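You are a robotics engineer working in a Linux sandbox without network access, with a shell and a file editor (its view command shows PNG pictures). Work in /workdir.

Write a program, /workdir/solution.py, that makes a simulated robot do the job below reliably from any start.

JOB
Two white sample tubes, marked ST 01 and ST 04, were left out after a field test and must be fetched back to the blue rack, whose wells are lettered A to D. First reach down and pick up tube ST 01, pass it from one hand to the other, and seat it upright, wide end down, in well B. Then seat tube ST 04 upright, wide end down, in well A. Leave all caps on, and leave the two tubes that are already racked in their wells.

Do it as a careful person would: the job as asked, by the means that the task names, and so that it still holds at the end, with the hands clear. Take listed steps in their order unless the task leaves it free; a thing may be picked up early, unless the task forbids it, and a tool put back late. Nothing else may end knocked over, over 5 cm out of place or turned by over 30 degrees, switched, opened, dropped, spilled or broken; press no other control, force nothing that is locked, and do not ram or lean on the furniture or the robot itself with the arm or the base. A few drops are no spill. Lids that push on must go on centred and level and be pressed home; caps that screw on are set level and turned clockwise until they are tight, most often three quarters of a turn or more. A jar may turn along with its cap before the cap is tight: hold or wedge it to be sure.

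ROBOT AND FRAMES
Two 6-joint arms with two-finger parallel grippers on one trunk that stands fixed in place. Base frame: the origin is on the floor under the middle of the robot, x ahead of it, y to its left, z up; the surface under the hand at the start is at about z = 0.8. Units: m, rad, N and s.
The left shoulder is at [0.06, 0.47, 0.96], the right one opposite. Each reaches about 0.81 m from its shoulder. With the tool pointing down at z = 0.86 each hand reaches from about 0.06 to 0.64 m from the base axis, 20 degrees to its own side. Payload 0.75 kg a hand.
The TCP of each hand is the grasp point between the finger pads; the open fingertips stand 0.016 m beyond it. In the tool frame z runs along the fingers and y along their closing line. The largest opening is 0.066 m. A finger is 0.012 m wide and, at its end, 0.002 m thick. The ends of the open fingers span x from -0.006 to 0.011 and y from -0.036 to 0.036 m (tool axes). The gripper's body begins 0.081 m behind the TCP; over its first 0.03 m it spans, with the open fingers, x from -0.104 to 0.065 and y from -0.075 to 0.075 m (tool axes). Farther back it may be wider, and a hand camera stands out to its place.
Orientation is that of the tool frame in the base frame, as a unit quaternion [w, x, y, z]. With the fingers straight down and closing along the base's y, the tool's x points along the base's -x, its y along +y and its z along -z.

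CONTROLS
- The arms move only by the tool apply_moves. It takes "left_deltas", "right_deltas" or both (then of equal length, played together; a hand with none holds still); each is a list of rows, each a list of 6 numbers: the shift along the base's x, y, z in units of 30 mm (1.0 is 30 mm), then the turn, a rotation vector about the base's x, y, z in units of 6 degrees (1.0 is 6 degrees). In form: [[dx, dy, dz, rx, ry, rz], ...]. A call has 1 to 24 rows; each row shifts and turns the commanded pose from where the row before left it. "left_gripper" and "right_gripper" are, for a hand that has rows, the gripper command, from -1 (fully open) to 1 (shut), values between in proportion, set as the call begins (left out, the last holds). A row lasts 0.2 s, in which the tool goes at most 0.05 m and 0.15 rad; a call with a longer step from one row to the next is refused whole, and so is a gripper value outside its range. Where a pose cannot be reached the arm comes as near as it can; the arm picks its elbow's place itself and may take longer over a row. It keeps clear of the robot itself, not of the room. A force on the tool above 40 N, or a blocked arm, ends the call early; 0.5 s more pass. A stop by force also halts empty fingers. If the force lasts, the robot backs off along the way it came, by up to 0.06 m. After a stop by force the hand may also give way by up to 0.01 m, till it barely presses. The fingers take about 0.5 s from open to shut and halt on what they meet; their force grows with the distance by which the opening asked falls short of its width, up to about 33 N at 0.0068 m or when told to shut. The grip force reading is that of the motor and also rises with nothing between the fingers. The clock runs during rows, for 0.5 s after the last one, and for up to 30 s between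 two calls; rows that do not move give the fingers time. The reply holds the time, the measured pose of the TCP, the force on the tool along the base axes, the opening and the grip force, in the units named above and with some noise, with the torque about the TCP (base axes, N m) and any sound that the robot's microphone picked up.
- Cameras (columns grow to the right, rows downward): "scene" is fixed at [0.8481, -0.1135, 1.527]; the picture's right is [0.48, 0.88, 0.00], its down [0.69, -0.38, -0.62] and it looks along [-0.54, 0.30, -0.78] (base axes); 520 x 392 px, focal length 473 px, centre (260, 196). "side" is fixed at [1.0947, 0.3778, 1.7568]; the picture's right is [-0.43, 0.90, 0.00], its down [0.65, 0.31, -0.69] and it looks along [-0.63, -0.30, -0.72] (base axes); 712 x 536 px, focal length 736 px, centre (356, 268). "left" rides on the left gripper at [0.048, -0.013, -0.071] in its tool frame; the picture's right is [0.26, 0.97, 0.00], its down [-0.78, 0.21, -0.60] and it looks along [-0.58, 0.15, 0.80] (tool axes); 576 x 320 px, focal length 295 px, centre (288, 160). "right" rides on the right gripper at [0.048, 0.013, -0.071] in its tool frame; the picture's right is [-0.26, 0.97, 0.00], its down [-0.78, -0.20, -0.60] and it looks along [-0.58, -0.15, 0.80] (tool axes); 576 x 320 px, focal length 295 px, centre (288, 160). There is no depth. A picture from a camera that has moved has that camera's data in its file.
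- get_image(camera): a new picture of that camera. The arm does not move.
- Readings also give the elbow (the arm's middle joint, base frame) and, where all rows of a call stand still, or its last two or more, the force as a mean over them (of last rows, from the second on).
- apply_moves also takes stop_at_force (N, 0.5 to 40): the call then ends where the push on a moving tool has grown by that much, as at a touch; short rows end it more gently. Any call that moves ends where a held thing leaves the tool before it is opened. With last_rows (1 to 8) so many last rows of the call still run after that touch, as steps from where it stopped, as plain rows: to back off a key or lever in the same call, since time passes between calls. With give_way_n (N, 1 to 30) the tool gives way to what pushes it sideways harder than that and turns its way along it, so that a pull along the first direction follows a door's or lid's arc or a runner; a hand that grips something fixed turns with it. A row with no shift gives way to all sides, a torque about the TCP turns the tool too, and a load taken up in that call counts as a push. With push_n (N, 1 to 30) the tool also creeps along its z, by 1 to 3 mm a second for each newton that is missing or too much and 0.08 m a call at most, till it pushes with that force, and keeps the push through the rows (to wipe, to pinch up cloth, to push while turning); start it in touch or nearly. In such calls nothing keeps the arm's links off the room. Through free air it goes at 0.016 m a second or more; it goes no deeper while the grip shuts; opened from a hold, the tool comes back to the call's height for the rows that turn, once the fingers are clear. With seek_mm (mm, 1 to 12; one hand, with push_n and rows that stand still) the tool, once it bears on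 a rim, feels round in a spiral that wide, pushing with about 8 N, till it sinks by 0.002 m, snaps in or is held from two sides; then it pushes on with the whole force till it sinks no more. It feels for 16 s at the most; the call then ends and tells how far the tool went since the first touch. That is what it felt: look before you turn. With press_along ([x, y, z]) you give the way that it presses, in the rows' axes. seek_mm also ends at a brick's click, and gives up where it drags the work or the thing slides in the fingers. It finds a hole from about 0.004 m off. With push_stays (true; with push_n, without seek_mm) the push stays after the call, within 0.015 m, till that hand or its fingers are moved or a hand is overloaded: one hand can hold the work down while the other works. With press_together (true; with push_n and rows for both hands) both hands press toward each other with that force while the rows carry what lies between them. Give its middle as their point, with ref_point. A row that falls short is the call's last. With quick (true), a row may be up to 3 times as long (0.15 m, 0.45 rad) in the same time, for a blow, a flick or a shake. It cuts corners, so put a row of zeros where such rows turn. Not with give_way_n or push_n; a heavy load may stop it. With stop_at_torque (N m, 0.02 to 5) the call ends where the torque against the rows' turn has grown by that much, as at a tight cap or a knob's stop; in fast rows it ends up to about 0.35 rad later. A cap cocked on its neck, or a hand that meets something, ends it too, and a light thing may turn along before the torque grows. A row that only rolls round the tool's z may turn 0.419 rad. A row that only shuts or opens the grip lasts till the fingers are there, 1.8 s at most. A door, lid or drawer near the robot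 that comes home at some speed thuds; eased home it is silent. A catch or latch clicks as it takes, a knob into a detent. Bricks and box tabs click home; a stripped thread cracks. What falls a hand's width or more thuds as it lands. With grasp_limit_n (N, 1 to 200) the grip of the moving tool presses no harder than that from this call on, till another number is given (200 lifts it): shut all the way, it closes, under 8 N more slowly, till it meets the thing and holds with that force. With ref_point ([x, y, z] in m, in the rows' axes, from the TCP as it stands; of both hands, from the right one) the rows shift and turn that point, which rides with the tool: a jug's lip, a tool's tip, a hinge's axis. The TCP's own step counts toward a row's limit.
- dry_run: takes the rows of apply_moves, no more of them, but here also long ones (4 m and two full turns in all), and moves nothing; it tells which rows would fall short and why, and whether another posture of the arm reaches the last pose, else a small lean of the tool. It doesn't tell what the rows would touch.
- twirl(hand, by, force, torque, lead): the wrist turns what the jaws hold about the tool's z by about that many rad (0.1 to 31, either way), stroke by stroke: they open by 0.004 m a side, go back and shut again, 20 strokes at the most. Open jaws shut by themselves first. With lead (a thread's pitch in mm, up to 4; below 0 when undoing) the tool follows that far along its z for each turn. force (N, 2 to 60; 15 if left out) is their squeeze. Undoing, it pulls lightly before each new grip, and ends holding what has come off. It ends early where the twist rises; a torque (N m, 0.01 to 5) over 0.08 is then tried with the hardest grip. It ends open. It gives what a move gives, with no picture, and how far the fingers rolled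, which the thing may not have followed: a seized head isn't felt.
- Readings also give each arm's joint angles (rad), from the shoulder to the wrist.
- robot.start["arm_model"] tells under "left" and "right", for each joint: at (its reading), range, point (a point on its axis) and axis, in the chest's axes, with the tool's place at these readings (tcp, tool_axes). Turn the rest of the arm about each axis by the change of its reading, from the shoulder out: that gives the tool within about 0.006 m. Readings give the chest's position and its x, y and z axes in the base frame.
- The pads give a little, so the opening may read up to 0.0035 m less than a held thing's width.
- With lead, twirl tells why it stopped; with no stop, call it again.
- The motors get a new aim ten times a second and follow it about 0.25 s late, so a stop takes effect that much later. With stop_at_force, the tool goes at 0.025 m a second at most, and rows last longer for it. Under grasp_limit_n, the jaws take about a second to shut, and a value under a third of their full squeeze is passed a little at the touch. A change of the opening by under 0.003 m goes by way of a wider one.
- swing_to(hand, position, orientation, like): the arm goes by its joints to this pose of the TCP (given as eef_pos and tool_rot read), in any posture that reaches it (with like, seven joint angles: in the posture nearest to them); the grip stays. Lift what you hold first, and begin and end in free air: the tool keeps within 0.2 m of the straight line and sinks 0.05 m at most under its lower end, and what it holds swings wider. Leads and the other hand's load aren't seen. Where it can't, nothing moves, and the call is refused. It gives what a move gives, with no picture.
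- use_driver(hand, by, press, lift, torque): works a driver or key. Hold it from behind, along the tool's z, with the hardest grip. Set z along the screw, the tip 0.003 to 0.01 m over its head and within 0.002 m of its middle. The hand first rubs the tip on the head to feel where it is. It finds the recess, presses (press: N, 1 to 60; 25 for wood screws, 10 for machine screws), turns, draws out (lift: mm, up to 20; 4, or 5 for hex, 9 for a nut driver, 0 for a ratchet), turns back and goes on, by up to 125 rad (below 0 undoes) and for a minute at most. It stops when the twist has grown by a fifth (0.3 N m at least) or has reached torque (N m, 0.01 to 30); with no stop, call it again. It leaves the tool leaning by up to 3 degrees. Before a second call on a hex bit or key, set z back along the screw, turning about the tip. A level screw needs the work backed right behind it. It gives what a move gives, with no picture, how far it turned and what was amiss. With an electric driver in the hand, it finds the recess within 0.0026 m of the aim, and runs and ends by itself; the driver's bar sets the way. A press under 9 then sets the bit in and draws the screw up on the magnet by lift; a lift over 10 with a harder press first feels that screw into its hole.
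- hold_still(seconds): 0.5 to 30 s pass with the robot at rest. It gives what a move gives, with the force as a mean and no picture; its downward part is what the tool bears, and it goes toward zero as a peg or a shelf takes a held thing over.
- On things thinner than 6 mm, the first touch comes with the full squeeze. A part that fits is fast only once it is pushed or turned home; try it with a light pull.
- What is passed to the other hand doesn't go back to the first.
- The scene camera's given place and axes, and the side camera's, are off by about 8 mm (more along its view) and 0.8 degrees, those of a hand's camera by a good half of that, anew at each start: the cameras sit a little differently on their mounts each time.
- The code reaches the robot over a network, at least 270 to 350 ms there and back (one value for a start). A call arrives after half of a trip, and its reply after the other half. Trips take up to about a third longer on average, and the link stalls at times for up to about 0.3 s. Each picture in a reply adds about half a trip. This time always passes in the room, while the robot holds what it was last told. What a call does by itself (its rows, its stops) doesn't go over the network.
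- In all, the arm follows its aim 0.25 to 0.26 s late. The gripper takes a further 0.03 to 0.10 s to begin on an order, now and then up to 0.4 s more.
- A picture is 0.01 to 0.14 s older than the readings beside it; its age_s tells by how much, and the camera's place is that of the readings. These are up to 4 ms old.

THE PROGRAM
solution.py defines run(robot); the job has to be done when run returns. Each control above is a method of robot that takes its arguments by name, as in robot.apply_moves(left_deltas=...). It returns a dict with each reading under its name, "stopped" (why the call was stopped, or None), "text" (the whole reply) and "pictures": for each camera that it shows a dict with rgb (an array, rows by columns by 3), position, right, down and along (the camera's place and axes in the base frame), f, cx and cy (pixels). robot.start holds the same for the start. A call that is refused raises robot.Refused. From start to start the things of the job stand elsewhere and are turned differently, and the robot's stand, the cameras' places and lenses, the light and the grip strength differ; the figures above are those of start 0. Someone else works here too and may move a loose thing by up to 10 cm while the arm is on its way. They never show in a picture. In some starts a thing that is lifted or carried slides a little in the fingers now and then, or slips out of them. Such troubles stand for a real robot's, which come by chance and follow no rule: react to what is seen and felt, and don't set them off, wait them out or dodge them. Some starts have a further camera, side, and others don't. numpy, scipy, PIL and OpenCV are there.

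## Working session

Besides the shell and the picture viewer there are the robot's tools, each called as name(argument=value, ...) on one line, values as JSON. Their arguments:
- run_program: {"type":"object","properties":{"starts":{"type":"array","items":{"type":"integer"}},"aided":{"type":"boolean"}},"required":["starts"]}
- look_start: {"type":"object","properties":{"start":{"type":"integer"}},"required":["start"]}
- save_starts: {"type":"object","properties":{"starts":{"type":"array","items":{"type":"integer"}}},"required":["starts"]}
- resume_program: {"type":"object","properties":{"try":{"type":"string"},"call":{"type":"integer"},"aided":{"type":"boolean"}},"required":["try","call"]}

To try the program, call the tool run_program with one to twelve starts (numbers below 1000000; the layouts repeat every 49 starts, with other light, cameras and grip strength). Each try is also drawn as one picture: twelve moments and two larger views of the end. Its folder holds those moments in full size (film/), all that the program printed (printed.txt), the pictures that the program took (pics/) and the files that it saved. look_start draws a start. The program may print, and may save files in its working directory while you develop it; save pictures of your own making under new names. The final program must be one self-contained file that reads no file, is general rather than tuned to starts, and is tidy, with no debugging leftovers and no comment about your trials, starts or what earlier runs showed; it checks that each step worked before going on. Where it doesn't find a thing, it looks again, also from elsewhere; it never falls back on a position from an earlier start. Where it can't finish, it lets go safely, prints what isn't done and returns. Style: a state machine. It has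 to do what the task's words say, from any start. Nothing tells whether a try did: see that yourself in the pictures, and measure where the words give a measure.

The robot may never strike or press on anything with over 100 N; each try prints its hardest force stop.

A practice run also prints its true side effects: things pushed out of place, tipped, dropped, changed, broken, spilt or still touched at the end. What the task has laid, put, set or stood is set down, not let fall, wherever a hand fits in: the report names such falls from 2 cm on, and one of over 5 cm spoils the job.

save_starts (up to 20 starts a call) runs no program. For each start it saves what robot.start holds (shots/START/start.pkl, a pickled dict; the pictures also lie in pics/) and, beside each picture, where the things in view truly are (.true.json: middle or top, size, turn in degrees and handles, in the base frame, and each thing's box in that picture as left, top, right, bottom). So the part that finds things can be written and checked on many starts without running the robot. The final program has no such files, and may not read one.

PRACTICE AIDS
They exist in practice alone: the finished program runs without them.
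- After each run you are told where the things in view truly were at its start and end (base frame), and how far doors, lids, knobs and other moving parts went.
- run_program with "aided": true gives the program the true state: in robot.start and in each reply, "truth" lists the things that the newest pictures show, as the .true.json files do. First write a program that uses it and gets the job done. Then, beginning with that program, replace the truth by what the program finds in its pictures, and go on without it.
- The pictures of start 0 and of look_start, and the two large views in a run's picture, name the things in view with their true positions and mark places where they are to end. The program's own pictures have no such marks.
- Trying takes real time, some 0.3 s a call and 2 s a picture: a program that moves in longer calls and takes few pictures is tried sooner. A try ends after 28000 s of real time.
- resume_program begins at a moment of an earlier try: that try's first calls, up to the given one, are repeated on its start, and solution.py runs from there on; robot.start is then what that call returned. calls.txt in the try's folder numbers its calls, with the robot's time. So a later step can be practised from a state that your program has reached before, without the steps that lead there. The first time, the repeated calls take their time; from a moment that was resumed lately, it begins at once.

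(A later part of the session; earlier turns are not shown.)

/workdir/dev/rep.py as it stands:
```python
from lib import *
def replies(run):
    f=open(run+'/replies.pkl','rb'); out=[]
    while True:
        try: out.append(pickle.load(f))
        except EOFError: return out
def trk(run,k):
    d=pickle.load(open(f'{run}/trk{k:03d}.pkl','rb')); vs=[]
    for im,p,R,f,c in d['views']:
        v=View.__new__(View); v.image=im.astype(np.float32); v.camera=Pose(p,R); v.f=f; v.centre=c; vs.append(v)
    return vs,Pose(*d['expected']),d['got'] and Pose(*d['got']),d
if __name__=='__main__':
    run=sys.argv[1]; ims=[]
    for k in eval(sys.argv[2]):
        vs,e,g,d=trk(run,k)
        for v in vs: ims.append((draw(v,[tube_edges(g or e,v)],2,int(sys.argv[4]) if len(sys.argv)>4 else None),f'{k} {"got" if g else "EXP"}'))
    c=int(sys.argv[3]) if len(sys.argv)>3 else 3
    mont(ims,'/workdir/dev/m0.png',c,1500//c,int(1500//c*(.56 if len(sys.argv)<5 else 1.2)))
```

```bash
cd /workdir/dev; cat p4_plan.py; cat p5_world.py
```

```text
# ------------------------------------------------------------- choosing postures

STAND_OFF = 0.085


def side_grip(height, pitch, depth, roll=0):
    """The tool, in a tube's frame, that holds it at this height with the fingers pitched down;
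    the tube's axis passes so deep behind the TCP."""
    axes = about(1, pitch) @ about(0, roll) @ LEVEL_TOOL
    return Pose(height * UP - axes @ [0.003, 0, -depth], axes)


def side_grips(height_costs, pitches, depth=0.003):
    """Grips, each with a cost, among those that keep the cap off the gripper's body."""
    return [(side_grip(height, pitch * DEG, depth), cost + 0.015 * abs(pitch - 22))
            for (height, cost), pitch in itertools.product(height_costs.items(), pitches)
            if (TUBE_LENGTH - height) * np.sin(pitch * DEG) < 0.055]


def backward(tools, tube):
    """The direction in which the hand draws away from a tube."""
    square = unit(np.cross(tube.axis, tools.R[..., 1]))
    return np.where((square * tools.axis).sum(-1, keepdims=True) > 0, -square, square)


def squared(grip):
    """The grip, turned about the tube so that the hand comes along the tube frame's x."""
    x, y, _ = -backward(grip, Pose())
    return Pose(R=about(2, -np.arctan2(y, x))) @ grip


def posture_costs(hand, tools, shifts, obstacles, opening=FULL_OPENING, loaded=False):
    """How awkward each of a row of tool poses is, together with these shifts of it."""
    joints = hand.solve(tools)
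    postures = [joints] + [hand.solve(tools.shifted(shift), joints) for shift in shifts]
    stretch = np.array([hand.stretch(tools.shifted(shift)) for shift in [0, *shifts]])
    leeway = np.abs(np.array(postures)[:, :, None] - hand.limits).min((0, 2, 3))
    costs = (0.3 * np.abs(joints[:, 3]) + 0.1 * np.abs(joints[:, 5]) + ramp(5 * DEG - leeway, 5 * DEG)
             + 0.5 * np.max([np.abs(other - joints)[:, 3] for other in postures], 0)
             + 40 * np.maximum(stretch.max(0) - EASY_STRETCH, 0) + 10 * np.maximum(0.25 - stretch.min(0), 0)
             + np.max([hand.dislike(posture) for posture in postures], 0))
    costs[np.isnan(costs)] = np.inf
    rows = np.isfinite(costs)
    if rows.any():
        gaps = np.min([hand.gaps(joints[rows], obstacles, HOLDING_OPENING, loaded)]
                      + [hand.gaps(posture[rows], obstacles, opening, loaded) for posture in postures], 0)
        nearness = np.maximum(0.055 - gaps, 0) ** 2
        costs[rows] += np.where(gaps.min(1) > 0.002, 800 * nearness.max(1) + 150 * nearness.sum(1), np.inf)
    return costs


def hidden_share(tools, tube, eye):
    """For a row of tool poses: how much of a tube the gripper's body hides from this eye."""
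    points = tube.at(np.linspace(0.03, 0.19, 5))
    sights = points + np.multiply.outer(np.linspace(0.05, 0.25, 9), unit(eye - points))
    gaps = cdist(tools.local(sights.reshape(-1, 3)).reshape(-1, 3), PALM_SPHERES[:, :3]) - PALM_SPHERES[:, 3]
    return ramp(0.02 - gaps.min(1).reshape(-1, *sights.shape[:2]).min(1), 0.02).mean(1)


def best_stance(hand, tube, grip, obstacles, opening, rise=0.05 * UP, eyes=()):
    """The best side from which to have a tube in this grip, in sight of one of these eyes: its
    cost and the tool's pose."""
    tools = tube @ Pose(R=about(2, np.arange(0, 360, 4) * DEG)) @ squared(grip)
    back = STAND_OFF * backward(tools, tube)
    costs = posture_costs(hand, tools, [back / 2, back, rise], obstacles, opening)
    if eyes:
        shares = [hidden_share(tools, tube, eye) for eye in eyes]
        costs += 1.5 * np.min(shares, 0) + 0.3 * np.mean(shares, 0)
    return costs.min(), tools[np.argmin(costs)]


def best_grasp(hand, tube, grips, obstacles):
    """The cost, the tool's pose and the opening of the best grasp with one of these grips."""
    best = np.inf, None, None
    for opening, surcharge in ((FULL_OPENING, 0), (NARROW_OPENING, 1.5)):
        for grip, cost in grips:
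            if cost + surcharge < best[0]:
                more, tool = best_stance(hand, tube, grip, obstacles, opening)
                best = min(best, (cost + surcharge + more, tool, opening), key=lambda grasp: grasp[0])
    return best


def crowding(feet, others):
    """A cost for having a tube's foot near these other places."""
    gaps = cdist(feet[:, :2], np.array(others)[:, :2]).min(1)
    return np.where(gaps > 0.07, 8 * np.maximum(0.15 - gaps, 0), np.inf)


def meeting_place(giver, taker_grip, obstacles, others):
    """The giver's tool pose for passing its tube on: low, roomy and easy for both arms; or None."""
    taker, count = giver.other, 1500
    feet = RANDOM.uniform([0.28, -0.18, TABLE_Z + 0.04], [0.52, 0.18, TABLE_Z + 0.26], (count, 3))
    across = np.arctan2(*(taker.shoulder - giver.shoulder)[1::-1])
    headings = across + RANDOM.uniform(-40, 40, count) * DEG
    costs, tools = 4 * feet[:, 2] + crowding(feet, others), {}
    for hand, grip, heading in ((giver, squared(giver.load.inverse()), headings),
                                (taker, taker_grip, headings + np.pi + RANDOM.uniform(-35, 35, count) * DEG)):
        tools[hand] = Pose(feet, about(2, heading)) @ grip
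        costs += posture_costs(hand, tools[hand], [STAND_OFF * backward(tools[hand], Pose())], obstacles,
                               loaded=hand is giver)
    return tools[giver][np.argmin(costs)] if np.isfinite(costs.min()) else None


def standing_place(hand, obstacles, others, y):
    """The tool's pose for standing its tube on the table in front of the robot, near this y; or None."""
    count = 2000
    feet = RANDOM.uniform([0.28, -0.2, TABLE_Z], [0.42, 0.32, TABLE_Z], (count, 3))
    tools = Pose(feet, about(2, RANDOM.uniform(-np.pi, np.pi, count))) @ squared(hand.load.inverse())
    costs = (3 * crowding(feet, others) + 3 * np.abs(feet[:, 1] - y)
             + posture_costs(hand, tools, [0.06 * UP, STAND_OFF * backward(tools, Pose())], obstacles))
    return tools[np.argmin(costs)] if np.isfinite(costs.min()) else None


def lookouts(hand, points, appeal, obstacles, blockers):
    """Tool poses, best first, in which the hand's camera sees these points.

    appeal rates a row of places for the camera; blockers are spheres that it cannot see through.
    """
    count, sample = 12000, hand.open_view
    axes = (about(2, RANDOM.uniform(-np.pi, np.pi, count)) @ about(1, RANDOM.uniform(35, 115, count) * DEG)
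            @ about(0, RANDOM.normal(0, 20, count) * DEG) @ LEVEL_TOOL)
    aims = sample.rays(RANDOM.uniform([0.7, 0.35], [1.4, 1.3], (count, 2)) * sample.centre) @ sample.camera.R
    tools = Pose(points.mean(0), axes) @ hand.mount.shifted(-hand.mount.p) @ Pose(
        -aims * RANDOM.uniform(0.16, 0.45, (count, 1))) @ hand.mount.inverse()
    joints = hand.solve(tools)
    rows = np.isfinite(joints[:, 0]) & (tools.p[:, 2] > TABLE_Z + 0.17) & (tools.p[:, 0] > WORK_AREA[0, 0])
    if not rows.any():
        return tools[rows]
    joints, tools = joints[rows], tools[rows]
    cameras = tools @ hand.mount
    pixels = sample.project(sample.camera.point(cameras.local(points).reshape(-1, 3)))
    in_view = np.mean([sample.sample(pixels + nudge)[1] for nudge in ((20, 0), (-20, 0), (0, 20), (0, -20))], 0)
    scores = (appeal(cameras.p) + 10 * in_view.reshape(len(joints), -1).mean(1) - hand.dislike(joints)
              - 0.8 * length((joints - hand.joints) * JOINT_WEIGHTS) - 0.15 * np.abs(joints[:, [3, 5]]).sum(1)
              - 60 * hand.overstretch(tools) - 0.6 * ramp(0.4 - np.abs(joints[:, 4]), 0.2))
    best = np.argsort(-scores)[:400]
    sights = np.linspace(cameras.p[best, None], points, 16, axis=2)
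    blocked = (cdist(sights.reshape(-1, 3), blockers[:, :3]) < blockers[:, 3] + 0.008).any(1)
    gaps = hand.clearance(joints[best], obstacles)
    scores = scores[best] - 4 * blocked.reshape(sights.shape[:3]).any(2).mean(1) - 60 * np.maximum(0.06 - gaps, 0)
    order = np.argsort(-scores)
    return tools[best[order[gaps[order] > 0.035][:4]]]

# -------------------------------------------------------------------- the world

TRUNK_SPHERES = np.vstack([rod((0, 0, 0.85), (0, 0, 1.5), 0.05, 12),                   # its post
                           rod((0.165, -0.36, 0.795), (0.165, 0.36, 0.795), 0.052, 13)])  # the edge of its deck
TUBE_TOPS = TUBE_LENGTH + WELL_FLOOR
FAR_OFF = np.array([0, 0, -100])
SLIDE = np.array([0.006, 0.006, 0.025])  # how far off a tube may be that has slid in the fingers
SEARCH_PATCHES = [(x, y, TABLE_Z) for x in (0.32, 0.48, 0.64) for y in (-0.3, -0.1, 0.1, 0.3, 0.5)]


class Tube:
    """A tube: where it is, what it is called and what has been done with it."""

    def __init__(self):
        self.resting, self.holder, self.lost = Pose(FAR_OFF), None, True
        self.set_down = False  # whether it was let go on a well's floor
        self.strayed = False   # whether the present survey has found it in a new place
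        self.unclear_to = []   # the fixed cameras that cannot make it out where it is
        self.misses = 0        # how often in a row a close look has not shown it
        self.forget_name()

    def forget_name(self):
        self.name, self.receiver = None, None
        self.votes = dict.fromkeys(DIGIT_STROKES, 0.0)
        self.sides_seen = np.zeros(len(SIDES), bool)

    @property
    def pose(self):
        return self.holder.held if self.holder else self.resting

    @property
    def middle(self):
        return self.pose.at(TUBE_MIDDLE)

    def sides_facing(self, eyes):
        """For each of a row of camera places, the sides of the tube on which it could read a label."""
        sights = self.pose.local(eyes) - LABEL_HEIGHT * UP
        return unit(sights * [1, 1, 0]) @ SIDES.T > np.cos(45 * DEG)

    def label_prospects(self, eyes):
        """Rates a row of camera places by how well they show sides of the tube that are yet unseen."""
        sights = eyes - self.middle
        distance = length(sights) ** 2 / length(np.cross(sights, self.pose.axis))
        return 1.3 * np.sqrt((self.sides_facing(eyes) & ~self.sides_seen).sum(1)) - 20 * np.maximum(distance - 0.4, 0)


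class World:
    """What is known of the rack, the tubes and the cameras, and the ways to find out more."""

    def __init__(self, robot):
        self.robot = robot
        self.hands = left, right = Hand(robot, "left"), Hand(robot, "right")
        left.other, right.other = right, left
        self.fixed = {name: View(picture) for name, picture in sorted(robot.start["pictures"].items())
                      if name not in ("left", "right")}
        self.rack = None
        self.tubes = [Tube(), Tube()]   # those that were left out
        self.racked = [Tube(), Tube()]  # those in the occupied wells
        self.unsure = True              # whether something may stand where nothing is known

    def resting(self, but=None):
        """The tubes that are at a known place and in no hand."""
        return [tube for tube in self.tubes + self.racked if not (tube.lost or tube.holder or tube is but)]

    def lost(self):
        return [tube for tube in self.tubes if tube.lost]

    def well_holding(self, pose):
        """The letter of the well that the foot of a tube in this pose is in, if any."""
        for letter in WELL_Y if self.rack else "":
            foot = well_pose(self.rack, letter).local(pose.p)
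            if length(foot[:2]) < 0.013 and -0.015 < foot[2] < WELL_DEPTH - 0.003:
                return letter
        return None

    # Pictures.

    def picture(self, camera):
        return self.robot.get_image(camera=camera)["pictures"][camera]

    def fixed_views(self):
        """New views of the fixed cameras, each taken only when it is asked for."""
        for name, earlier in self.fixed.items():
            view = View(self.picture(name))
            view.camera = earlier.camera
            yield view

    def eyes_on(self, well):
        """The places of the fixed cameras that have this well, and a tube in it, in their pictures."""
        return [view.camera.p for view in self.fixed.values() if view.look(well.at(np.array([0, 0.15])))[1].all()]

    def hand_view(self, hand):
        return hand.view(self.picture(hand.name))

    def arm_spheres(self, view, but=None):
        return np.vstack([hand.spheres(hand.joints, loaded=not (but and but.holder is hand))
                          for hand in self.hands if hand is not view.hand] + [hand.upper_arm() for hand in self.hands])

    def unblocked(self, view, target, but=None):
        """The view, masked where an arm or a tube is in front of the target point."""
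        parts = [placed(tube.pose, TUBE_SPHERES[1:]) for tube in self.resting(but)]
        return view.without(np.vstack([self.arm_spheres(view, but)] + parts), target)

    def view_of(self, view, tube):
        """The view, masked where something is in front of this tube."""
        view, letter = self.unblocked(view, tube.pose.at(0.15), tube), self.well_holding(tube.pose)
        if letter:
            hide_near_wall(view, well_pose(self.rack, letter))
        return view

    def share_in_sight(self, view, tube):
        return self.view_of(view, tube).look(tube.pose.at(np.linspace(0.05, 0.19, 15)))[1].mean()

    # What is in the way.

    def things(self, but=None):
        """Spheres that cover the table, the robot's trunk, the rack and the resting tubes."""
        table = [(0.45, 0, TABLE_Z + self.unsure * TUBE_TOPS - 1000, 1000)]
        shoulders = [rod(hand.shoulder - 0.12 * UP, hand.shoulder, 0.075, 3) for hand in self.hands]
        tubes = [placed(tube.pose, TUBE_SPHERES) for tube in self.resting(but)]
        return np.vstack([table, TRUNK_SPHERES, *shoulders, *tubes] + (
            [placed(self.rack, RACK_SPHERES)] if self.rack else []))

    def obstacles(self, hand, but=None):
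        """All that this hand has to keep clear of, except for one tube."""
        other = hand.other
        return np.vstack([self.things(but), other.upper_arm(),
                          other.spheres(other.joints, loaded=not (but and but.holder))])

    def taken_places(self):
        return [tube.middle for tube in self.resting()] + [well_pose(self.rack, letter).p for letter in WELL_Y]

    # Going places.

    def go(self, hand, tools):
        """Takes the hand to the first of these tool poses to which there is a clear way."""
        for goal in hand.solve(tools):
            corners = hand.route(goal, self.obstacles(hand)) if np.isfinite(goal).all() else None
            if corners is not None:
                for start, end in zip(corners, corners[1:]):
                    self.walk(hand, start, end)
                return True
        return False

    def walk(self, hand, start, end):
        """Goes between two joint positions, with a look before each stretch that passes low by a tube."""
        stops = np.linspace(start, end, int(hand.span(start, end)[0] / 0.1) + 2)
        for i in range(len(stops) - 1):
            if hand.lowest(stops[i + 1]) < TUBE_TOPS and any(
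                    hand.clearance(stops[i + 1, None], placed(tube.pose, TUBE_SPHERES)) < 0.1
< truncated lines 295-298 >
...     self.watch()
        hand.travel(end)

    def bring(self, hand, tool):
        """Takes the hand to this tool pose, with the other one out of the way if need be."""
        tools = Pose(tool.p[None], tool.R)
        if not (self.go(hand, tools) or not hand.other.load and self.park(hand.other) and self.go(hand, tools)):
            hand.shun(hand.solve(tools))
            raise Setback(f"there is no clear way for the {hand.name} hand")

    def park(self, hand):
        """Takes the hand up and aside, near to its own shoulder."""
        inward = -np.sign(hand.shoulder[1])
        tools = Pose(hand.shoulder + [[0.3, 0.08 * inward, 0.17], [0.28, 0, 0.22], [0.3, 0, 0.29]],
                     about(2, 15 * DEG * inward) @ about(1, 60 * DEG) @ LEVEL_TOOL)
        return length(hand.tool.p - tools.p).min() < 0.04 or self.go(hand, tools)

    def withdraw(self, hand):
        """Draws a hand straight up to above the tubes, or else back, where that way is clear."""
        rise = max(TUBE_TOPS + 0.035 - hand.lowest(hand.joints), 0) * UP
        back = STAND_OFF * backward(hand.tool, Pose())
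        shifts = np.array((rise, rise / 2, rise / 4) if hand.load else (rise, rise + back, rise / 2 + back, back))
        for shift in shifts[np.argsort(hand.overstretch(hand.tool.shifted(shifts)) > 0.015, kind="stable")]:
            path = hand.solve(hand.tool.shifted(np.linspace(0 * shift, shift, 12)), hand.joints)
            if np.isfinite(path).all():
                gaps = hand.clearance(path, self.obstacles(hand))
                if gaps.min() > min(gaps[0], 0.02) - 0.005 and (hand.load or gaps[-1] > 0.025):
                    hand.glide(hand.tool.shifted(shift), across=0.008, along=0.008)
                    return

    def look_at(self, hand, points, appeal, but=None, keep_off=np.zeros((0, 4))):
        """Takes the hand to where its camera has a good view of these points."""
        blockers = self.obstacles(hand, but)
        return self.go(hand, lookouts(hand, points, appeal, np.vstack([self.obstacles(hand), keep_off]),
                                      blockers[blockers[:, 2] > TABLE_Z + 0.05]))

    # Finding things anywhere.

    def survey(self):
        """Finds the rack and each tube that no hand holds."""
        for tube in self.tubes:
            if tube.holder and not tube.holder.load:
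                tube.resting, tube.holder = self.settled(Pose((*tube.holder.tool.p[:2], TABLE_Z))), None
            tube.lost = not tube.holder
        self.unsure, rack_found = True, False
        for attempt, views in enumerate(self.survey_views()):
            rack_found = rack_found or self.find_rack(views)
            if rack_found and self.find_tubes(views, thoroughly=attempt > 0):
                if all(tube.strayed for tube in self.tubes):
                    self.forget_names()
                for tube in self.resting():
                    tube.strayed = False
                    tube.unclear_to = [name for name, view in zip(self.fixed, views) if self.stays(view, tube) is False]
                self.unsure = False
                return
        for tube in self.tubes:
            tube.misses = 0
        raise Setback("a tube is not to be seen" if rack_found else "the rack is not to be seen")

    def survey_views(self):
        """Sets of views: as things are, with the hands aside, and with a hand over each part of the table,
        from where the lost tubes were last seen outward."""
        yield list(self.fixed_views())
        for hand in self.hands:
            self.park(hand)
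        yield list(self.fixed_views())
        last_seen = np.array([(*tube.middle[:2], TABLE_Z) for tube in self.lost() or self.tubes])
        patches = np.vstack([last_seen[within_work_area(last_seen)], SEARCH_PATCHES])
        for patch in patches[np.argsort(cdist(patches, last_seen).min(1))]:
            hand = min(self.hands, key=lambda hand: bool(hand.load) + length(hand.shoulder - patch))
            points = patch + np.vstack([0.1 * SIDES[::6], 0.06 * SIDES[3::12] + 0.18 * UP])
            if self.park(hand.other) and self.look_at(hand, points, lambda eyes: 3 * unit(eyes - patch)[:, 2]):
                yield [*self.fixed_views(), self.glance(hand)]

    def rack_in(self, view):
        """The fit of the rack that clearly beats all others in a view, or None; its known place is favoured."""
        fits = search_rack(view.without(self.arm_spheres(view), FAR_OFF))
        if self.rack:
            fits = [fit for fit in fits if fit.pose.R[:, 0] @ self.rack.R[:, 0] > 0]
            for fit in fits:
                fit.merit += 35 * (rack_gap(fit.pose, self.rack) < 0.02)
        best = max(fits, key=lambda fit: fit.merit, default=None)
        rivals = [fit.merit for fit in fits if rack_gap(fit.pose, best.pose) > 0.03]
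        return best if best and best.merit > max(rivals + [25]) + 15 else None

    def find_rack(self, views):
        """Looks for the rack anywhere in these views, and ties the fixed cameras among them to it."""
        fits = [fit for fit in map(self.rack_in, views) if fit]
        if not fits:
            return False
        best = max(fits, key=lambda fit: fit.merit)
        poses = [fit.pose for fit in fits if rack_gap(fit.pose, best.pose) < 0.05]
        x, y, _ = np.mean([pose.p for pose in poses], 0)
        forward = np.mean([pose.R[:, 0] for pose in poses], 0)
        letters = [self.well_holding(tube.resting) for tube in self.tubes] + OCCUPIED
        rack = Pose((x, y, TABLE_Z), about(2, np.arctan2(forward[1], forward[0])))
        if not self.rack or rack_gap(rack, self.rack) > 0.006:
            self.rack = rack
        for tube, letter in zip(self.tubes + self.racked, letters):
            if letter:
                tube.resting = well_pose(self.rack, letter)
        for tube in self.racked:
            tube.lost = False
        for name, view in zip(self.fixed, views):
            if self.tie_to_rack(view, view.camera.p, 0.012, 0.5 * DEG):
                self.fixed[name] = view
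        return True

    def find_tubes(self, views, thoroughly):
        """Looks for the lost tubes where they were and standing elsewhere; thoroughly, also fallen or
        partly hidden. Tells whether all are found.

        Where the fixed cameras have twice led a hand to no tube, only close looks count.
        """
        if any(tube.misses > 1 for tube in self.lost()):
            for tube in self.lost():
                tube.lost = tube.misses > 1 or not any(self.stays(view, tube) for view in views)
            views = [view for view in views if view.hand]
        for tube in self.lost():
            tube.lost = not any(self.stays(view, tube) for view in views)
        if self.lost():
            fits = [fit for view in views for fit in standing_tubes(view.without(self.arm_spheres(view), FAR_OFF))]
            while self.lost() and self.claim(fits):
                pass
        while thoroughly and self.lost() and self.claim([fit for view in views for fit in self.sightings(view)]):
            pass
        return not self.lost()

    def sightings(self, view):
        """The fits of the tubes that a view shows, standing or fallen, beside the known ones."""
        view = self.unblocked(view, FAR_OFF)
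        fallen = fallen_tubes(view)
        for fit in fallen:
            if not self.well_holding(fit.pose):
                fit.pose = clear_of_rack(fit.pose, self.rack, view.camera.p)
        return standing_tubes(view) + fallen

    def claim(self, fits):
        """Takes the best sighting that is of no known tube for the lost tube that was nearest to it."""
        def gap(fit, pose):
            return length(fit.pose.at(TUBE_MIDDLE) - pose.at(TUBE_MIDDLE))

        fits = [fit for fit in fits if all(gap(fit, tube.pose) > 0.035 for tube in self.resting())]
        if fits:
            best = max(fits, key=lambda fit: fit.merit + 0.2 * sum(gap(fit, other.pose) < 0.03 for other in fits))
            tube = min(self.lost(), key=lambda tube: gap(best, tube.pose))
            tube.strayed |= gap(best, tube.pose) > 0.03
            tube.resting, tube.lost = self.settled(best.pose), False
        return bool(fits)

    def settled(self, pose):
        """A tube that is seen upright in a well stands on the well's floor."""
        letter = self.well_holding(pose)
        return well_pose(self.rack, letter) if letter and pose.axis[2] > 0.99 else pose

    # Finding things near where they are expected.

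    def stays(self, view, tube):
        """Whether a view shows a tube in its place; None if too much of that is hidden."""
        if self.share_in_sight(view, tube) < 0.8:
            return None
        fit = fit_tube([self.view_of(view, tube)], tube.middle, tube.pose.axis, slack_of(0.004, DEG), tube.pose)
        return bool(fit.merit > 1.1 and length(fit.pose.at(TUBE_MIDDLE) - tube.middle) < 0.012)

    def watch(self):
        """Makes sure, as far as the fixed cameras show it, that no tube and the rack have not been moved."""
        doubts = {tube: None for tube in self.resting(self.racked[1])}
        for name, view in zip(self.fixed, self.fixed_views()):
            for tube in [tube for tube in doubts if name not in tube.unclear_to]:
                verdict = self.stays(view, tube)
                if verdict:
                    del doubts[tube]
                elif verdict is False:
                    doubts[tube] = False
            if not doubts:
                return
        if False in doubts.values():
            raise Setback("something is no longer in its place")

    def tie_to_rack(self, view, pivot, shift, tilt):
        """Corrects a view's camera by where it shows the rack; tells how many of the rack's edges it shows."""
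        fit = fit_rack(self.unblocked(view, self.rack.p), self.rack, pivot, shift, tilt)
        if fit:
            if view.hand:
                view.hand.correct(fit.pose, self.rack, RACK_MARKS)
            view.camera = self.rack @ fit.pose.inverse() @ view.camera
        return fit.found if fit else 0

    def glance(self, hand):
        """A hand's view; both are corrected by the rack where that is well in the picture."""
        view = self.hand_view(hand)
        if self.rack and view.look(np.array([well_pose(self.rack, letter).p for letter in WELL_Y]))[1].all():
            self.tie_to_rack(view, view.camera.p, 0.012, 2.5 * DEG)
        return view

    def spot(self, views, tube, shifts, tilt):
        """Where these views show a tube: within one of these shifts of its expected place, or else
        farther off. None if they do not."""
        views = [self.view_of(view, tube) for view in views]
        for wider, shift in itertools.product((1, 2.5), shifts):
            fit = track_tube(views, tube.pose, wider * shift, wider * tilt)
            if fit:
                middle = fit.pose.at(TUBE_MIDDLE)
                if all(length(middle - other.middle) > min(length(middle - tube.middle), 0.04)
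                       for other in self.resting(tube)):
                    return fit.pose
        return None

    def sight(self, view, tube, shift, tilt):
        """Learns from a view of a tube its label and the flaws of the hand that took it. Tells whether it is there."""
        seen = self.spot([view], tube, [shift], tilt)
        if seen:
            self.note_label(view, tube, seen)
        if seen and view.hand:
            view.hand.correct(seen, tube.pose, TUBE_MARKS)
            view.camera = view.hand.tool @ view.hand.mount
        return bool(seen)

    def inspect(self, hand, tube, appeal):
        """Has a hand look at a resting tube from a place that appeals; tells whether there is such a place."""
        if not self.look_at(hand, tube.pose.at(np.linspace(0.02, 0.19, 5)), appeal, tube):
            return False
        self.watch()
        view = self.glance(hand)
        tube.misses = 0 if self.sight(view, tube, 0.015, 3 * DEG) else tube.misses + 1
        if tube.misses:
            raise Setback("the hand's camera does not show the tube")
        self.read_labels(view, tube)
        return True

    def spot_held(self, tube):
        """Where the fixed cameras show a held tube; None if they do not."""
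        views = [view for view in self.fixed_views() if self.share_in_sight(view, tube) > 0.45]
        for chosen in subsets(views):
            seen = self.spot(chosen, tube, [0.01, SLIDE], 4 * DEG)
            if seen:
                return seen
        return None

    def check_grip(self, tube):
        seen = self.spot_held(tube)
        if seen:
            tube.holder.note_load(seen)

    def has_slid(self, tube):
        seen = self.spot_held(tube)
        return bool(seen) and abs(tube.pose.local(seen.p)[2]) > 0.02

    def measure_at_rack(self, tube, observer, shift, tilt):
        """Finds a tube relative to the rack, from as many cameras as agree on it."""
        close_up = self.hand_view(observer)
        tied = self.tie_to_rack(close_up, close_up.camera.p, 0.004, 0.7 * DEG)
        views = [view for view in self.fixed_views()
                 if self.tie_to_rack(view, self.rack.p, (0.005, 0.005, 0.002), np.array([0.2, 0.2, 1.5]) * DEG)]
        for chosen in subsets([close_up] + views):
            seen = (len(chosen) > 1 or tied and close_up in chosen) and self.spot(chosen, tube, [shift, SLIDE], tilt)
            if seen:
                self.note_label(close_up, tube, seen)
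                return seen
        raise Setback("the tube cannot be made out at the rack")

    # Telling the tubes apart.

    def note_label(self, view, tube, seen):
        """Notes what a view shows of a tube's label. A label that belies its name voids both names."""
        reading = read_label(self.view_of(view, tube), seen)
        if reading and reading[0]:
            name, sureness = reading
            if tube.name not in (None, name) and sureness > 0.5:
                self.forget_names()
                raise Setback(f"the tube is marked {name}")
            tube.votes[name] += sureness
        elif reading:
            tube.sides_seen |= tube.sides_facing(view.camera.p[None])[0]

    def read_labels(self, view, but=None):
        for tube in self.resting(but):
            if tube in self.tubes and not tube.name and view.look(tube.pose.at(LABEL_HEIGHT)[None])[1].all():
                self.sight(view, tube, *((0.015, 3 * DEG) if view.hand else (0.004, 0.5 * DEG)))

    def name_tubes(self, lead=1.0):
        """Names both tubes once the labels read so far give one way of naming them this lead."""
        names = list(DIGIT_STROKES)
        first, second = (tube.votes[names[0]] - tube.votes[names[1]] for tube in self.tubes)
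        if abs(first - second) >= lead:
            for tube, name in zip(self.tubes, names if first > second else names[::-1]):
                tube.name = name
        return self.tubes[0].name is not None

    def forget_names(self):
        for tube in self.tubes:
            tube.forget_name()
```

```bash
cd /workdir/dev; cat p0_base.py; cat debug.py; cat build.sh; cat brief.sh
```

```text
"""Fetches the sample tubes ST 01 and ST 04 back to wells B and A of the blue rack.

Things are found by fitting models of them to the pictures, and every camera is tied to the
rack. The hands hold a tube from the side and correct their own errors from what they see.
"""
import contextlib
import copy
import enum
import itertools

import cv2
import numpy as np
from scipy.ndimage import gaussian_filter, gaussian_filter1d, maximum_filter, maximum_filter1d
from scipy.spatial.distance import cdist
from scipy.spatial.transform import Rotation

UP = np.array([0.0, 0.0, 1.0])
TABLE_Z = 0.8
WORK_AREA = np.array([[0.16, -0.55], [0.88, 0.62]])  # the part of the table that the hands can reach
DEG = np.pi / 180
RANDOM = np.random.default_rng(0)


class Setback(Exception):
    """A step did not work; the job has to take stock before it goes on."""


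# --------------------------------------------------------------------- geometry

def length(v):
    return np.linalg.norm(v, axis=-1)


def unit(v):
    return v / np.maximum(length(v)[..., None], 1e-12)


def turn(vector):
    return Rotation.from_rotvec(vector).as_matrix()


def turn_vector(matrix):
    return Rotation.from_matrix(matrix).as_rotvec()


def about(axis, angle):
    """Rotation matrices about the x (0), y (1) or z (2) axis."""
    i, j = (axis + 1) % 3, (axis + 2) % 3
    matrix = np.zeros(np.shape(angle) + (3, 3))
    matrix[..., axis, axis] = 1
    matrix[..., i, i] = matrix[..., j, j] = np.cos(angle)
    matrix[..., j, i], matrix[..., i, j] = np.sin(angle), -np.sin(angle)
    return matrix


SIDES = about(2, np.arange(0, 360, 10) * DEG)[..., 0]  # level directions all round


def transposed(matrix):
    return np.swapaxes(matrix, -1, -2)


def angle_between(a, b):
    return np.arctan2(length(np.cross(a, b)), (a * b).sum(-1))


def swing(a, b):
    """The least rotation that takes direction a to direction b."""
    return turn(unit(np.cross(a, b)) * angle_between(a, b))


def ramp(value, full):
    return np.clip(value / full, 0.0, 1.0)


def within_work_area(points):
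    return ((points[..., :2] > WORK_AREA[0]) & (points[..., :2] < WORK_AREA[1])).all(-1)


def table_grid(pitch, height):
    """Rows and columns of points that cover the work area at this height."""
    x, y = np.mgrid[slice(*WORK_AREA[:, 0], pitch), slice(*WORK_AREA[:, 1], pitch)]
    return np.dstack([x, y, np.full(x.shape, TABLE_Z + height)])


class Pose:
    """A rigid frame, or a row of them: position p and axes R (as columns)."""

    def __init__(self, p=(0, 0, 0), R=np.eye(3)):
        rows = np.broadcast_shapes(np.shape(p)[:-1], np.shape(R)[:-2])
        self.p, self.R = p + np.zeros(rows + (3,)), R + np.zeros(rows + (3, 3))

    def __matmul__(self, other):
        return Pose(self.p + (self.R @ other.p[..., None])[..., 0], self.R @ other.R)

    def __getitem__(self, rows):
        return Pose(self.p[rows], self.R[rows])

    @property
    def axis(self):
        return self.R[..., 2]

    def inverse(self):
        return Pose(R=transposed(self.R)) @ Pose(-self.p)

    def point(self, local):
        """These local points in the base frame; a row of frames gives a set of points each."""
        return np.asarray(local) @ transposed(self.R) + (self.p if self.p.ndim == 1 else self.p[:, None])

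    def local(self, points):
        return self.inverse().point(points)

    def at(self, height):
        """The point at this height on the frame's z axis."""
        return self.p + np.multiply.outer(height, self.axis)

    def shifted(self, offset):
        return Pose(self.p + offset, self.R)

    def nudged(self, step, pivot):
        """Turned by step[3:] about the pivot, then shifted by step[:3]."""
        return Pose(pivot + step[..., :3], turn(step[..., 3:])) @ self.shifted(-pivot)

    def step_to(self, other):
        """The shift and turn from this pose to the other."""
        return np.concatenate([other.p - self.p, turn_vector(other.R @ transposed(self.R))], -1)


def lining_up(a, b):
    """The least motion that takes the origin and z axis of pose a to those of pose b."""
    return Pose(b.p, swing(a.axis, b.axis)) @ Pose(-a.p)


def rod(a, b, radius, count):
    """A row of spheres (x, y, z, radius) from a to b."""
    return np.insert(np.linspace(a, b, count, axis=-2), 3, radius, -1)


def placed(pose, spheres):
    return np.insert(pose.point(spheres[:, :3]), 3, spheres[:, 3], -1)


def subsets(items):
    """All choices from these items, the fullest first."""
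    return [chosen for count in range(len(items), 0, -1) for chosen in itertools.combinations(items, count)]


def anneal(score, start, spread, rounds=6, count=300):
    """Random search for the best score near a start; score takes rows of parameters."""
    best, spread = np.array(start, float), np.array(spread, float)
    for _ in range(rounds):
        guesses = best + RANDOM.normal(size=(count, len(best))) * spread
        guesses[0] = best
        scores = score(guesses)
        best = guesses[np.argmax(scores)]
        spread *= 0.65
    return best, scores.max()


# ---- dev hooks (not part of the final program)
import pickle as _pk, time as _time, traceback as _tb
_LOG=open('log.txt','w'); _S=dict(truth=None,t=0,n=0,pics=0,job=None,k=0,truths=[],state='')
def _log(*a): print('%6.1f #%d'%(_S['t'],_S['n']),*a,file=_LOG,flush=True)
def _mm(v): return np.round(np.asarray(v)*1000,1).tolist()
def _dg(v): return np.round(np.asarray(v)/DEG,1).tolist()
class _Proxy:
    def __init__(s,r):
        s.r=r; s.start=dict(r.start); s.Refused=r.Refused; _S['truth']=r.start.get('truth'); s.rec=open('replies.pkl','wb')
        if _OPT.get('resume'):
            base=_pk.load(open('/workdir/runs/%s/replies.pkl'%_OPT['resume'],'rb'))
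            s.start=dict(base); s.start.update({k:v for k,v in r.start.items() if k!='pictures'}); s.start['pictures']={c:r.get_image(camera=c)['pictures'][c] for c in base['pictures']}
        if _OPT.get('noside'): s.start['pictures']={k:v for k,v in s.start['pictures'].items() if k!='side'}
        _pk.dump(s.start,s.rec)
    def __getattr__(s,name):
        def call(**kw):
            if name in ('apply_moves','swing_to') and _S['job'] and (_OPT.get('fib') or _OPT.get('rand')):
                G=_S.setdefault('G',np.random.default_rng(int(abs(s.start['left_eef_pos'][0]+s.start['pictures']['scene']['position'][0])*1e6)+_OPT.get('seed',0)))
                if 'at' not in _S: _S['at']=G.integers(1,70,_OPT.get('rand',0)).tolist(); _S['held']=0
                for h in _S['job'].world.hands:
                    if h.load:
                        _S['held']+=1
                        if G.random()<_OPT.get('fib',0):
                            d=G.uniform(.004,.022); a=G.normal(0,4)*DEG; _log('TEST FIB',h.name,round(d*1000),round(a/DEG,1))
                            h.load=Pose(R=about(1,a))@h.load.shifted(d*h.load.axis)
                        if _S['held'] in _S['at']:
                            _log('TEST DROP',h.name,np.round(h.held.p,3))
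                            for g in (0.1,1.0): r=s.r.apply_moves(**{h.name+'_deltas':[[0]*6]*5,h.name+'_gripper':g})
                            if r[h.name+'_width']<.007 and (h.name+'_deltas' in kw or kw.get('hand')==h.name) and G.random()<.5:
                                r['stopped']='TEST the held thing left the tool'; return r
            try: r=getattr(s.r,name)(**kw)
            except s.r.Refused as e: _log('REFUSED',name,e,_dg(kw.get('like',0))); raise
            _S['n']+=1; _S['t']=r.get('t',_S['t']); _pk.dump((name,kw,r if name=='get_image' else {k:v for k,v in r.items() if k!='pictures'}),s.rec); s.rec.flush()
            if name=='get_image':
                _S['pics']+=1
                if r.get('truth'):
                    _S['truth']=r['truth']
                    if kw['camera'] in ('scene','side'):
                        now=[(t['centre'],t.get('tilt')) for t in r['truth'] if t['name'] in('sample tube','blue tube rack')]
                        new=[x for x in now if all(length(np.subtract(x[0],y))>.004 for y in _S['truths'])]
                        _S['truths']+=[x[0] for x in new]
                        if new: _log('  truth new',new)
            for l in r.get('text','').split('\n'):
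                if 'out of reach' in l or 'sound' in l or 'heard' in l: _log('TEXT',l)
            if r.get('stopped'): _log('STOPPED',r['stopped'])
            if 'sound' in r and r['sound']: _log('SOUND',r['sound'])
            return r
        return call
def _true_tubes():
    return [t for t in (_S['truth'] or []) if t['name']=='sample tube']
def _wrap(cls,name,after):
    f=getattr(cls,name)
    def g(self,*a,**k):
        T=_time.process_time(); r=f(self,*a,**k); after(self,r,_time.process_time()-T,*a,**k); return r
    setattr(cls,name,g)
_DROPS=list(_OPT.get('drop',[]))
for _st in State:
    if _st is not State.DONE:
        def _mk(name):
            f=getattr(Job,name)
            def g(self):
                _log('==',name.upper(),self.hand and self.hand.name,self.tube and self.tube.name)
                try:
                    if _DROPS and self.tube and self.tube.holder and _DROPS[0] in (name,name+self.tube.name[-1]):
                        _DROPS.pop(0); h=self.tube.holder; _log('TEST DROP')
                        if _OPT.get('slide'):
                            h.robot.apply_moves(**{h.name+'_deltas':[[0]*6]*5,h.name+'_gripper':-1.0})
                        elif _OPT.get('sag'):
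                            h.robot.apply_moves(**{h.name+'_deltas':[[0]*6]*3,h.name+'_gripper':1-2*_OPT['sag']/FULL_OPENING})
                        elif _OPT.get('knock'):
                            b=backward(h.tool,Pose()); D=h.name+'_deltas'; G=h.name+'_gripper'
                            h.robot.apply_moves(**{D:[[0]*6]*5+[[*(.5*b),0,0,0]]*4,G:-1.0})
                            h.robot.apply_moves(**{D:[[0]*6]*5+[[*(-.7*b),0,0,0]]*5+[[0]*6]*3,G:.8})
                            r=h.robot.apply_moves(**{D:[[*(.5*b+.4*UP),0,0,0]]*4+[[0]*6]*3,G:1.0}); h.update(r); h.aim=h.joints; h.aim_known=False; h.take_reply(r,h.aim)
                        elif _OPT.get('out'):
                            g=np.random.default_rng(_S['n']); d=unit((h.tool.p-h.shoulder)*[1,1,0]); d=about(2,g.uniform(-1,1)*_OPT['out']*DEG)@d; w=np.cross(UP,d)
                            h.robot.apply_moves(**{h.name+'_deltas':[[*(.3*d),*w]]*7+[[0,0,-.6,0,0,0]]*4+[[0]*6]*3})
                            b=backward(h.tool,Pose())
                            h.robot.apply_moves(**{h.name+'_deltas':[[0]*6]*10+[[*(.8*UP-.3*d),*-w]]*7,h.name+'_gripper':-1.0})
                            r=h.robot.apply_moves(**{h.name+'_deltas':[[0]*6]*5,h.name+'_gripper':1.0}); h.update(r); h.aim=h.joints; h.aim_known=False; h.take_reply(r,h.aim)
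                        else:
                            b=backward(h.tool,Pose())*.03/.03; s=np.cross(b,UP)*np.random.default_rng(_S['n']).choice([-.4,.4])
                            h.robot.apply_moves(**{h.name+'_deltas':[[*(b+s),0,0,0]]*3+[[0,0,1,0,0,0]]*6+[[0]*6]*5+[[*(-b-s),0,0,0]]*3,h.name+'_gripper':-1.0})
                            r=h.robot.apply_moves(**{h.name+'_deltas':[[0]*6]*5,h.name+'_gripper':1.0}); h.update(r); h.aim=h.joints; h.aim_known=False; h.take_reply(r,h.aim)
                        h.robot.apply_moves(**{h.name+'_deltas':[[0]*6]*5,h.name+'_gripper':1.0})
                    return f(self)
                except Setback as e: _log('!! SETBACK',e); raise
            setattr(Job,name,g)
        _mk(_st.name.lower())
_tt=track_tube
def track_tube(views,expected,shift,tilt):
    f=_tt(views,expected,shift,tilt); _S['k']+=1
    _pk.dump(dict(views=[(v.image.astype(np.uint8),v.camera.p,v.camera.R,v.f,v.centre) for v in views],expected=(expected.p,expected.R),shift=shift,tilt=tilt,got=f and (f.pose.p,f.pose.R),truth=_S['truth']),open('trk%03d.pkl'%_S['k'],'wb'))
    _log('  track',_S['k'],''.join(v.hand.name[0] if v.hand else 'F' for v in views),f and ('like %.2f %d/%d'%(f.likeness,f.found,f.in_sight),_mm(f.pose.at(.125)-expected.at(.125)),_dg(f.pose.axis-expected.axis)))
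    return f
_rl=read_label
def read_label(v,p):
    r=_rl(v,p); _log('  label',np.round(p.p,2),r); return r
def _after_measure(self,r,T,tube,*a):
    well=well_pose(self.rack,ORDERS[tube.name])
    s=well.inverse()@r; tr=''; W=[t for t in _S['truth'] or [] if t['name']=='rack well '+ORDERS[tube.name]]
    if W and _true_tubes():
        w=np.array(W[0]['top']); t=min(_true_tubes(),key=lambda t:length(np.array(t['centre'])-w-s.at(.095))); tr=('TRUE c',_mm(np.array(t['centre'])-w-.095*UP),'tilt',t['tilt'],'ft',t['foot_top_z'])
    _log('  measure foot',_mm(s.p),'c',_mm(s.at(.095)-.095*UP),'tilt',_dg(s.axis[:2]),*tr)
_wrap(World,'measure_at_rack',_after_measure)
_fr=fit_rack
def fit_rack(v,rack,*a):
    r=_fr(v,rack,*a); np.size(a[1])>1 and a[1][0]>.01 or _log('  rack',v.hand.name if v.hand else 'F',r and (r.found,r.in_sight,_mm(r.pose.p-rack.p))); return r
_wrap(World,'survey',lambda s,r,T,*a: _log('  stock',np.round(s.rack.p,3),[(t.name,np.round(t.pose.p,3).tolist(),np.round(t.pose.axis,2).tolist()) for t in s.tubes],[(t['centre'],t['tilt']) for t in _true_tubes() if t['centre'][2]<.9]))
_wrap(World,'stays',lambda s,r,T,v,t: r or _log('  stays',r,t.name,np.round(t.pose.p,3),'cam',np.round(v.camera.p,2)))
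_wrap(Hand,'correct',lambda s,r,T,*a: _log('  error',s.name,_mm(s.tool.p-s.read.p),_dg(turn_vector(s.tool.R@s.read.R.T)),'misfit',_mm(s.misfit.p)))
_wrap(Hand,'route',lambda s,r,T,g,o: _log('  route',s.name,None if r is None else len(r),'cpu %.1f'%T,'q',_dg(g),'p',np.round(s.tool_at(g).p,3)))
_wrap(Hand,'travel',lambda s,r,T,c: _log('  arrived',s.name,'miss',_mm(s.tool_at(c).p-s.tool.p),'dq',_dg(c-s.joints)))
_wrap(Hand,'glide',lambda s,r,T,g,*a,**k: _log('  glided',s.name,'lead',_dg(s.aim-s.joints),'miss',_mm(g.p-s.tool.p),_dg(s.tool.step_to(g)[3:])))
_wrap(Hand,'close',lambda s,r,T: _log('  closed',s.name,s.opening))
def _grip(h):
    g=squared(h.load.inverse()); return 'h %.1f off %s pitch %.1f roll %.1f'%(g.p[2]*1000,_mm(g.p[:2]),np.arcsin(-g.R[2,2])/DEG,np.arcsin(g.R[2,1])/DEG)
_wrap(World,'check_grip',lambda s,r,T,t: _log('  grip',t.holder.name,_grip(t.holder),t.holder.opening))
if _OPT.get('blind'):
    _sta=standing_tubes
    def standing_tubes(v):
        r=_sta(v) if v.hand or _S.get('found') else []
        v.hand and _log('  standing',v.hand.name,[(np.round(f.pose.p[:2],3).tolist(),round(f.merit,2)) for f in r]); return r
    _fal=fallen_tubes
    def fallen_tubes(v):
        r=_fal(v) if v.hand or _S.get('found') or _OPT['blind']>1 else []
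        v.hand and _log('  fallen',v.hand.name,[(np.round(f.pose.p,3).tolist(),np.round(f.pose.axis,2).tolist(),round(f.merit,2)) for f in r]); return r
    _wrap(World,'survey',lambda s,r,T: _S.update(found=1))
if _OPT.get('move'):
    _MV={'ST 01':1,'ST 04':1}; _br=World.bring
    def _bring(self,hand,tool):
        j=_S['job']; t=j.tube
        if not hand.load and not t.holder and _MV.pop(t.name,0):
            g=np.random.default_rng(int(abs(t.pose.p[0])*1e5))
            for _ in range(50):
                a=g.uniform(0,7); d=g.uniform(.02,.1)*np.array([np.cos(a),np.sin(a),0]); q=hand.solve(Pose(tool.p[None]+d,tool.R))
                if np.isfinite(q).all() and hand.clearance(q,self.obstacles(hand,t))[0]>.03: break
            _log('TEST MOVE',np.round(-d,3)); t.resting=t.resting.shifted(d); j.stance=j.stance.shifted(d); tool=tool.shifted(d)
            if _OPT['move']>1:
                w=self.watch; self.watch=lambda:None
                try:
                    if hand.clearance(q,placed(t.pose.shifted(-d),TUBE_SPHERES))[0]>.03: return _br(self,hand,tool)
                finally: self.watch=w
        return _br(self,hand,tool)
    World.bring=_bring
if _OPT.get('swap'):
    _nt=World.name_tubes
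    def _name(self,**k):
        r=_nt(self,**k)
        if r and not _S.get('swapped'):
            _S['swapped']=1; a,b=self.tubes; a.name,b.name=b.name,a.name; _log('TEST SWAP')
        return r
    World.name_tubes=_name
if _OPT.get('swap',0)>1:
    _nl=World.note_label
    def _note(self,view,tube,seen):
        if _S.get('swapped')==1 and not tube.set_down: return
        if _S.get('swapped')==1:
            _S['swapped']=2; self.forget_names(); raise Setback('TEST the tube is marked otherwise')
        _nl(self,view,tube,seen)
    World.note_label=_note
if _OPT.get('known'):
    def _known(s,r,T):
        for t in s.tubes:
            if not t.name:
                if s.well_holding(t.pose)=='B': t.name,t.set_down,t.receiver='ST 01',True,s.hands[1]
                else: t.name='ST 04'
    _wrap(World,'survey',_known)
if _OPT.get('far'): FAR_GRIPS[:]=[(g,0) for g,c in FAR_GRIPS]
if _OPT.get('nolabel'):
    _rl2=read_label
    def read_label(v,p):
        r=_rl2(v,p)
        return r if _S['job'].fresh_starts else r and (None,0)
def run(robot):
    T=_time.time(); p=_Proxy(robot)
    try: _S['job']=Job(p); _S['job'].run()
    except Exception: _log(_tb.format_exc()); print(_tb.format_exc()[-600:])
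    _log('END real %.0f cpu %.0f pics %d'%(_time.time()-T,_time.process_time(),_S['pics']))
#!/bin/bash
# build.sh [dev [opts]] : writes solution.py
cd /workdir
python - "$@" <<'PY'
import glob,sys
parts=[open(f).read().strip('\n') for f in sorted(glob.glob('dev/p[0-9]_*.py'))]
s='\n\n\n'.join(parts)+'\n'
if len(sys.argv)>1: s+='_OPT=dict(%s)\n'%(sys.argv[2] if len(sys.argv)>2 else '')+open('dev/debug.py').read()
open('solution.py','w').write(s)
PY
python -m py_compile solution.py && wc -l solution.py
#!/bin/bash
# brief.sh RUNPREFIX
for d in /workdir/runs/$1_start*; do echo "-- $(basename $d)"; awk '/== /{s=$4} /TEST|SETBACK|STOPPED|REFUSED|Traceback|Error/{print s": "$0}' $d/log.txt | cut -c1-130 | head -${2:-14}; done
```

```bash
cd /workdir/dev; cp p6_job.py old/p6_job_047.py; cp p5_world.py old/p5_world_047.py; cat t53.py; echo ------; grep -n "stock\|== \|TEST\|SETBACK\|truth new" ../runs/047_start32/log.txt | cut -c1-330 | head -70
```

```text
from rep import *
class R:
    Refused=RuntimeError
    def __init__(s,run):
        rs=replies(run); s.start=dict(rs[0]); s.last={}
        for n,kw,r in rs[1:]:
            if n=='get_image': s.last[kw['camera']]=r
            else: s.mv=r
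    def get_image(s,camera): return s.last[camera]
def setup(run):
    r=R(run); j=Job(r); w=j.world
    for h in w.hands: h.update(r.mv)
    views=list(w.fixed_views()); w.find_rack(views); w.unsure=False
    return r,j,w,views
if __name__=='__main__':
    r,j,w,views=setup('/workdir/runs/042_start20')
    w.tubes[0].resting=well_pose(w.rack,'B'); w.tubes[0].lost=False; t=w.tubes[1]; t.name='ST 04'
    for v in views:
        for f in w.sightings(v): print(np.round(f.pose.at(.095),3),np.round(f.pose.axis,2),round(f.merit,2))
    tr=[x for x in r.last['scene']['truth'] if x['name']=='sample tube' and x['tilt']>50][0]; print(tr, w.rack.p)
    t.resting=f.pose; t.lost=False
    s=w.spot(views,t,.02,5*DEG); print('both',s and (np.round(s.at(.095),3),np.round(s.axis,2)))
    t.resting=s; print(j.plan(t),j.hand.name,j.after_lift)
    for h in w.hands:
        for st,g in j.ways(h): print(h.name,st,[round(float(best_grasp(h,t.pose,[x],w.things(t))[0]),1) for x in g])
------
1:   0.0 #0 == SURVEY None None
2:   0.0 #1   truth new [([0.592, 0.305, 0.895], 0), ([0.425, 0.087, 0.895], 0), ([0.534, -0.148, 0.903], 0), ([0.53, -0.115, 0.819], 0), ([0.534, -0.214, 0.903], 0)]
6:   0.0 #1   stock [ 0.532 -0.116  0.8  ] [(None, [0.422, 0.086, 0.8], [0.0, 0.0, 1.0]), (None, [0.588, 0.304, 0.8], [0.0, 0.0, 1.0])] [([0.592, 0.305, 0.895], 0), ([0.425, 0.087, 0.895], 0)]
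7:   0.0 #1 == IDENTIFY None None
14:   0.0 #4 == CHOOSE None None
15:   0.0 #4 == REACH left ST 01
28:  27.1 #21 == GRASP left ST 01
42:  37.8 #29 == LIFT left ST 01
44:  40.0 #31   truth new [([0.593, 0.306, 0.942], 1)]
48:  40.0 #31 == PRESENT left ST 01
52:  44.9 #35   truth new [([0.504, 0.222, 1.041], 3)]
54:  48.0 #38   truth new [([0.317, 0.125, 1.175], 2)]
56:  49.9 #40   truth new [([0.34, 0.079, 1.106], 2)]
58:  51.7 #42   truth new [([0.337, 0.037, 1.028], 2)]
60:  53.7 #44   truth new [([0.307, 0.003, 0.951], 1)]
64:  53.7 #44 == REACH right ST 01
68:  65.0 #52   truth new [([0.306, 0.004, 0.947], 2)]
71:  69.3 #55 == GRASP right ST 01
86:  78.8 #62 == LET_GO right ST 01
91:  87.6 #67 == HOVER right ST 01
93:  91.5 #69 TEST FIB right 20 3.4
97: 100.4 #74 TEST DROP right [0.469 0.08  1.092]
98: 106.2 #75 !! SETBACK the tube has left the right hand
99: 106.2 #75 == DRAW_BACK right ST 01
102: 108.0 #76 == SURVEY right ST 01
103: 108.0 #77   truth new [([0.354, -0.006, 0.816], 93)]
109: 117.5 #80   stock [ 0.532 -0.116  0.8  ] [('ST 04', [0.422, 0.086, 0.8], [0.0, 0.0, 1.0]), ('ST 01', [0.433, 0.039, 0.819], [-0.87, -0.48, -0.04])] [([0.354, -0.006, 0.816], 93), ([0.424, 0.087, 0.895], 0)]
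110: 117.5 #80 == CHOOSE right ST 01
111: 117.5 #80 == REACH right ST 01
120: 141.0 #88 == GRASP right ST 01
134: 149.9 #95 == LIFT right ST 01
136: 154.0 #98   truth new [([0.354, -0.006, 0.864], 92)]
140: 154.0 #98 == PUT_DOWN right ST 01
143: 158.5 #101   truth new [([0.402, -0.027, 0.901], 100)]
145: 160.7 #103   truth new [([0.415, -0.045, 0.94], 80)]
149: 168.4 #107   truth new [([0.366, -0.067, 0.949], 5)]
160: 190.6 #119 == DRAW_BACK right ST 01
163: 195.0 #120 == SURVEY right ST 01
164: 195.0 #121   truth new [([0.364, -0.071, 0.895], 0)]
166: 195.0 #121   stock [ 0.532 -0.116  0.8  ] [('ST 04', [0.422, 0.086, 0.8], [0.0, 0.0, 1.0]), ('ST 01', [0.366, -0.07, 0.801], [-0.02, -0.02, 1.0])] [([0.364, -0.071, 0.895], 0), ([0.424, 0.087, 0.895], 0)]
167: 195.0 #121 == CHOOSE right ST 01
168: 195.0 #121 == REACH right ST 01
180: 219.7 #135 == GRASP right ST 01
194: 231.9 #144 == LIFT right ST 01
196: 234.4 #146   truth new [([0.366, -0.071, 0.946], 0)]
200: 234.4 #146 == HOVER right ST 01
203: 237.0 #149   truth new [([0.379, -0.035, 0.974], 1)]
205: 238.9 #151   truth new [([0.379, -0.015, 0.971], 12)]
206: 241.3 #152 TEST DROP right [ 0.402 -0.053  0.918]
207: 241.3 #152 !! SETBACK the tube has left the right hand
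208: 241.3 #152 == DRAW_BACK right ST 01
211: 248.6 #154 == SURVEY right ST 01
212: 248.6 #155   truth new [([0.565, -0.083, 0.847], 95)]
218: 256.3 #160   stock [ 0.532 -0.116  0.8  ] [('ST 04', [0.422, 0.086, 0.8], [0.0, 0.0, 1.0]), ('ST 01', [0.469, -0.067, 0.862], [0.97, -0.17, -0.15])] [([0.565, -0.083, 0.847], 95), ([0.424, 0.087, 0.895], 0)]
219: 256.3 #160 == CHOOSE right ST 01
220: 256.3 #160 == REACH right ST 01
232: 281.0 #169 == GRASP right ST 01
246: 297.2 #181 == LIFT right ST 01
248: 301.4 #184   truth new [([0.564, -0.085, 0.897], 95), ([0.529, -0.119, 0.819], 0)]
252: 301.4 #184 == PRESENT right ST 01
255: 305.4 #187   truth new [([0.544, -0.082, 0.939], 95)]
257: 307.8 #189   truth new [([0.52, -0.082, 0.979], 95)]
259: 311.1 #191   truth new [([0.438, -0.066, 0.928], 122)]
262: 328.9 #196   truth new [([0.308, -0.049, 1.08], 1)]
266: 328.9 #196 == REACH left ST 01
269: 335.3 #200 == GRASP left ST 01
274: 338.8 #203 TEST FIB right 20 -3.1
285: 346.2 #208 == LET_GO left ST 01
290: 350.8 #211 == HOVER left ST 01
295: 364.6 #214 TEST FIB left 15 -1.3
```

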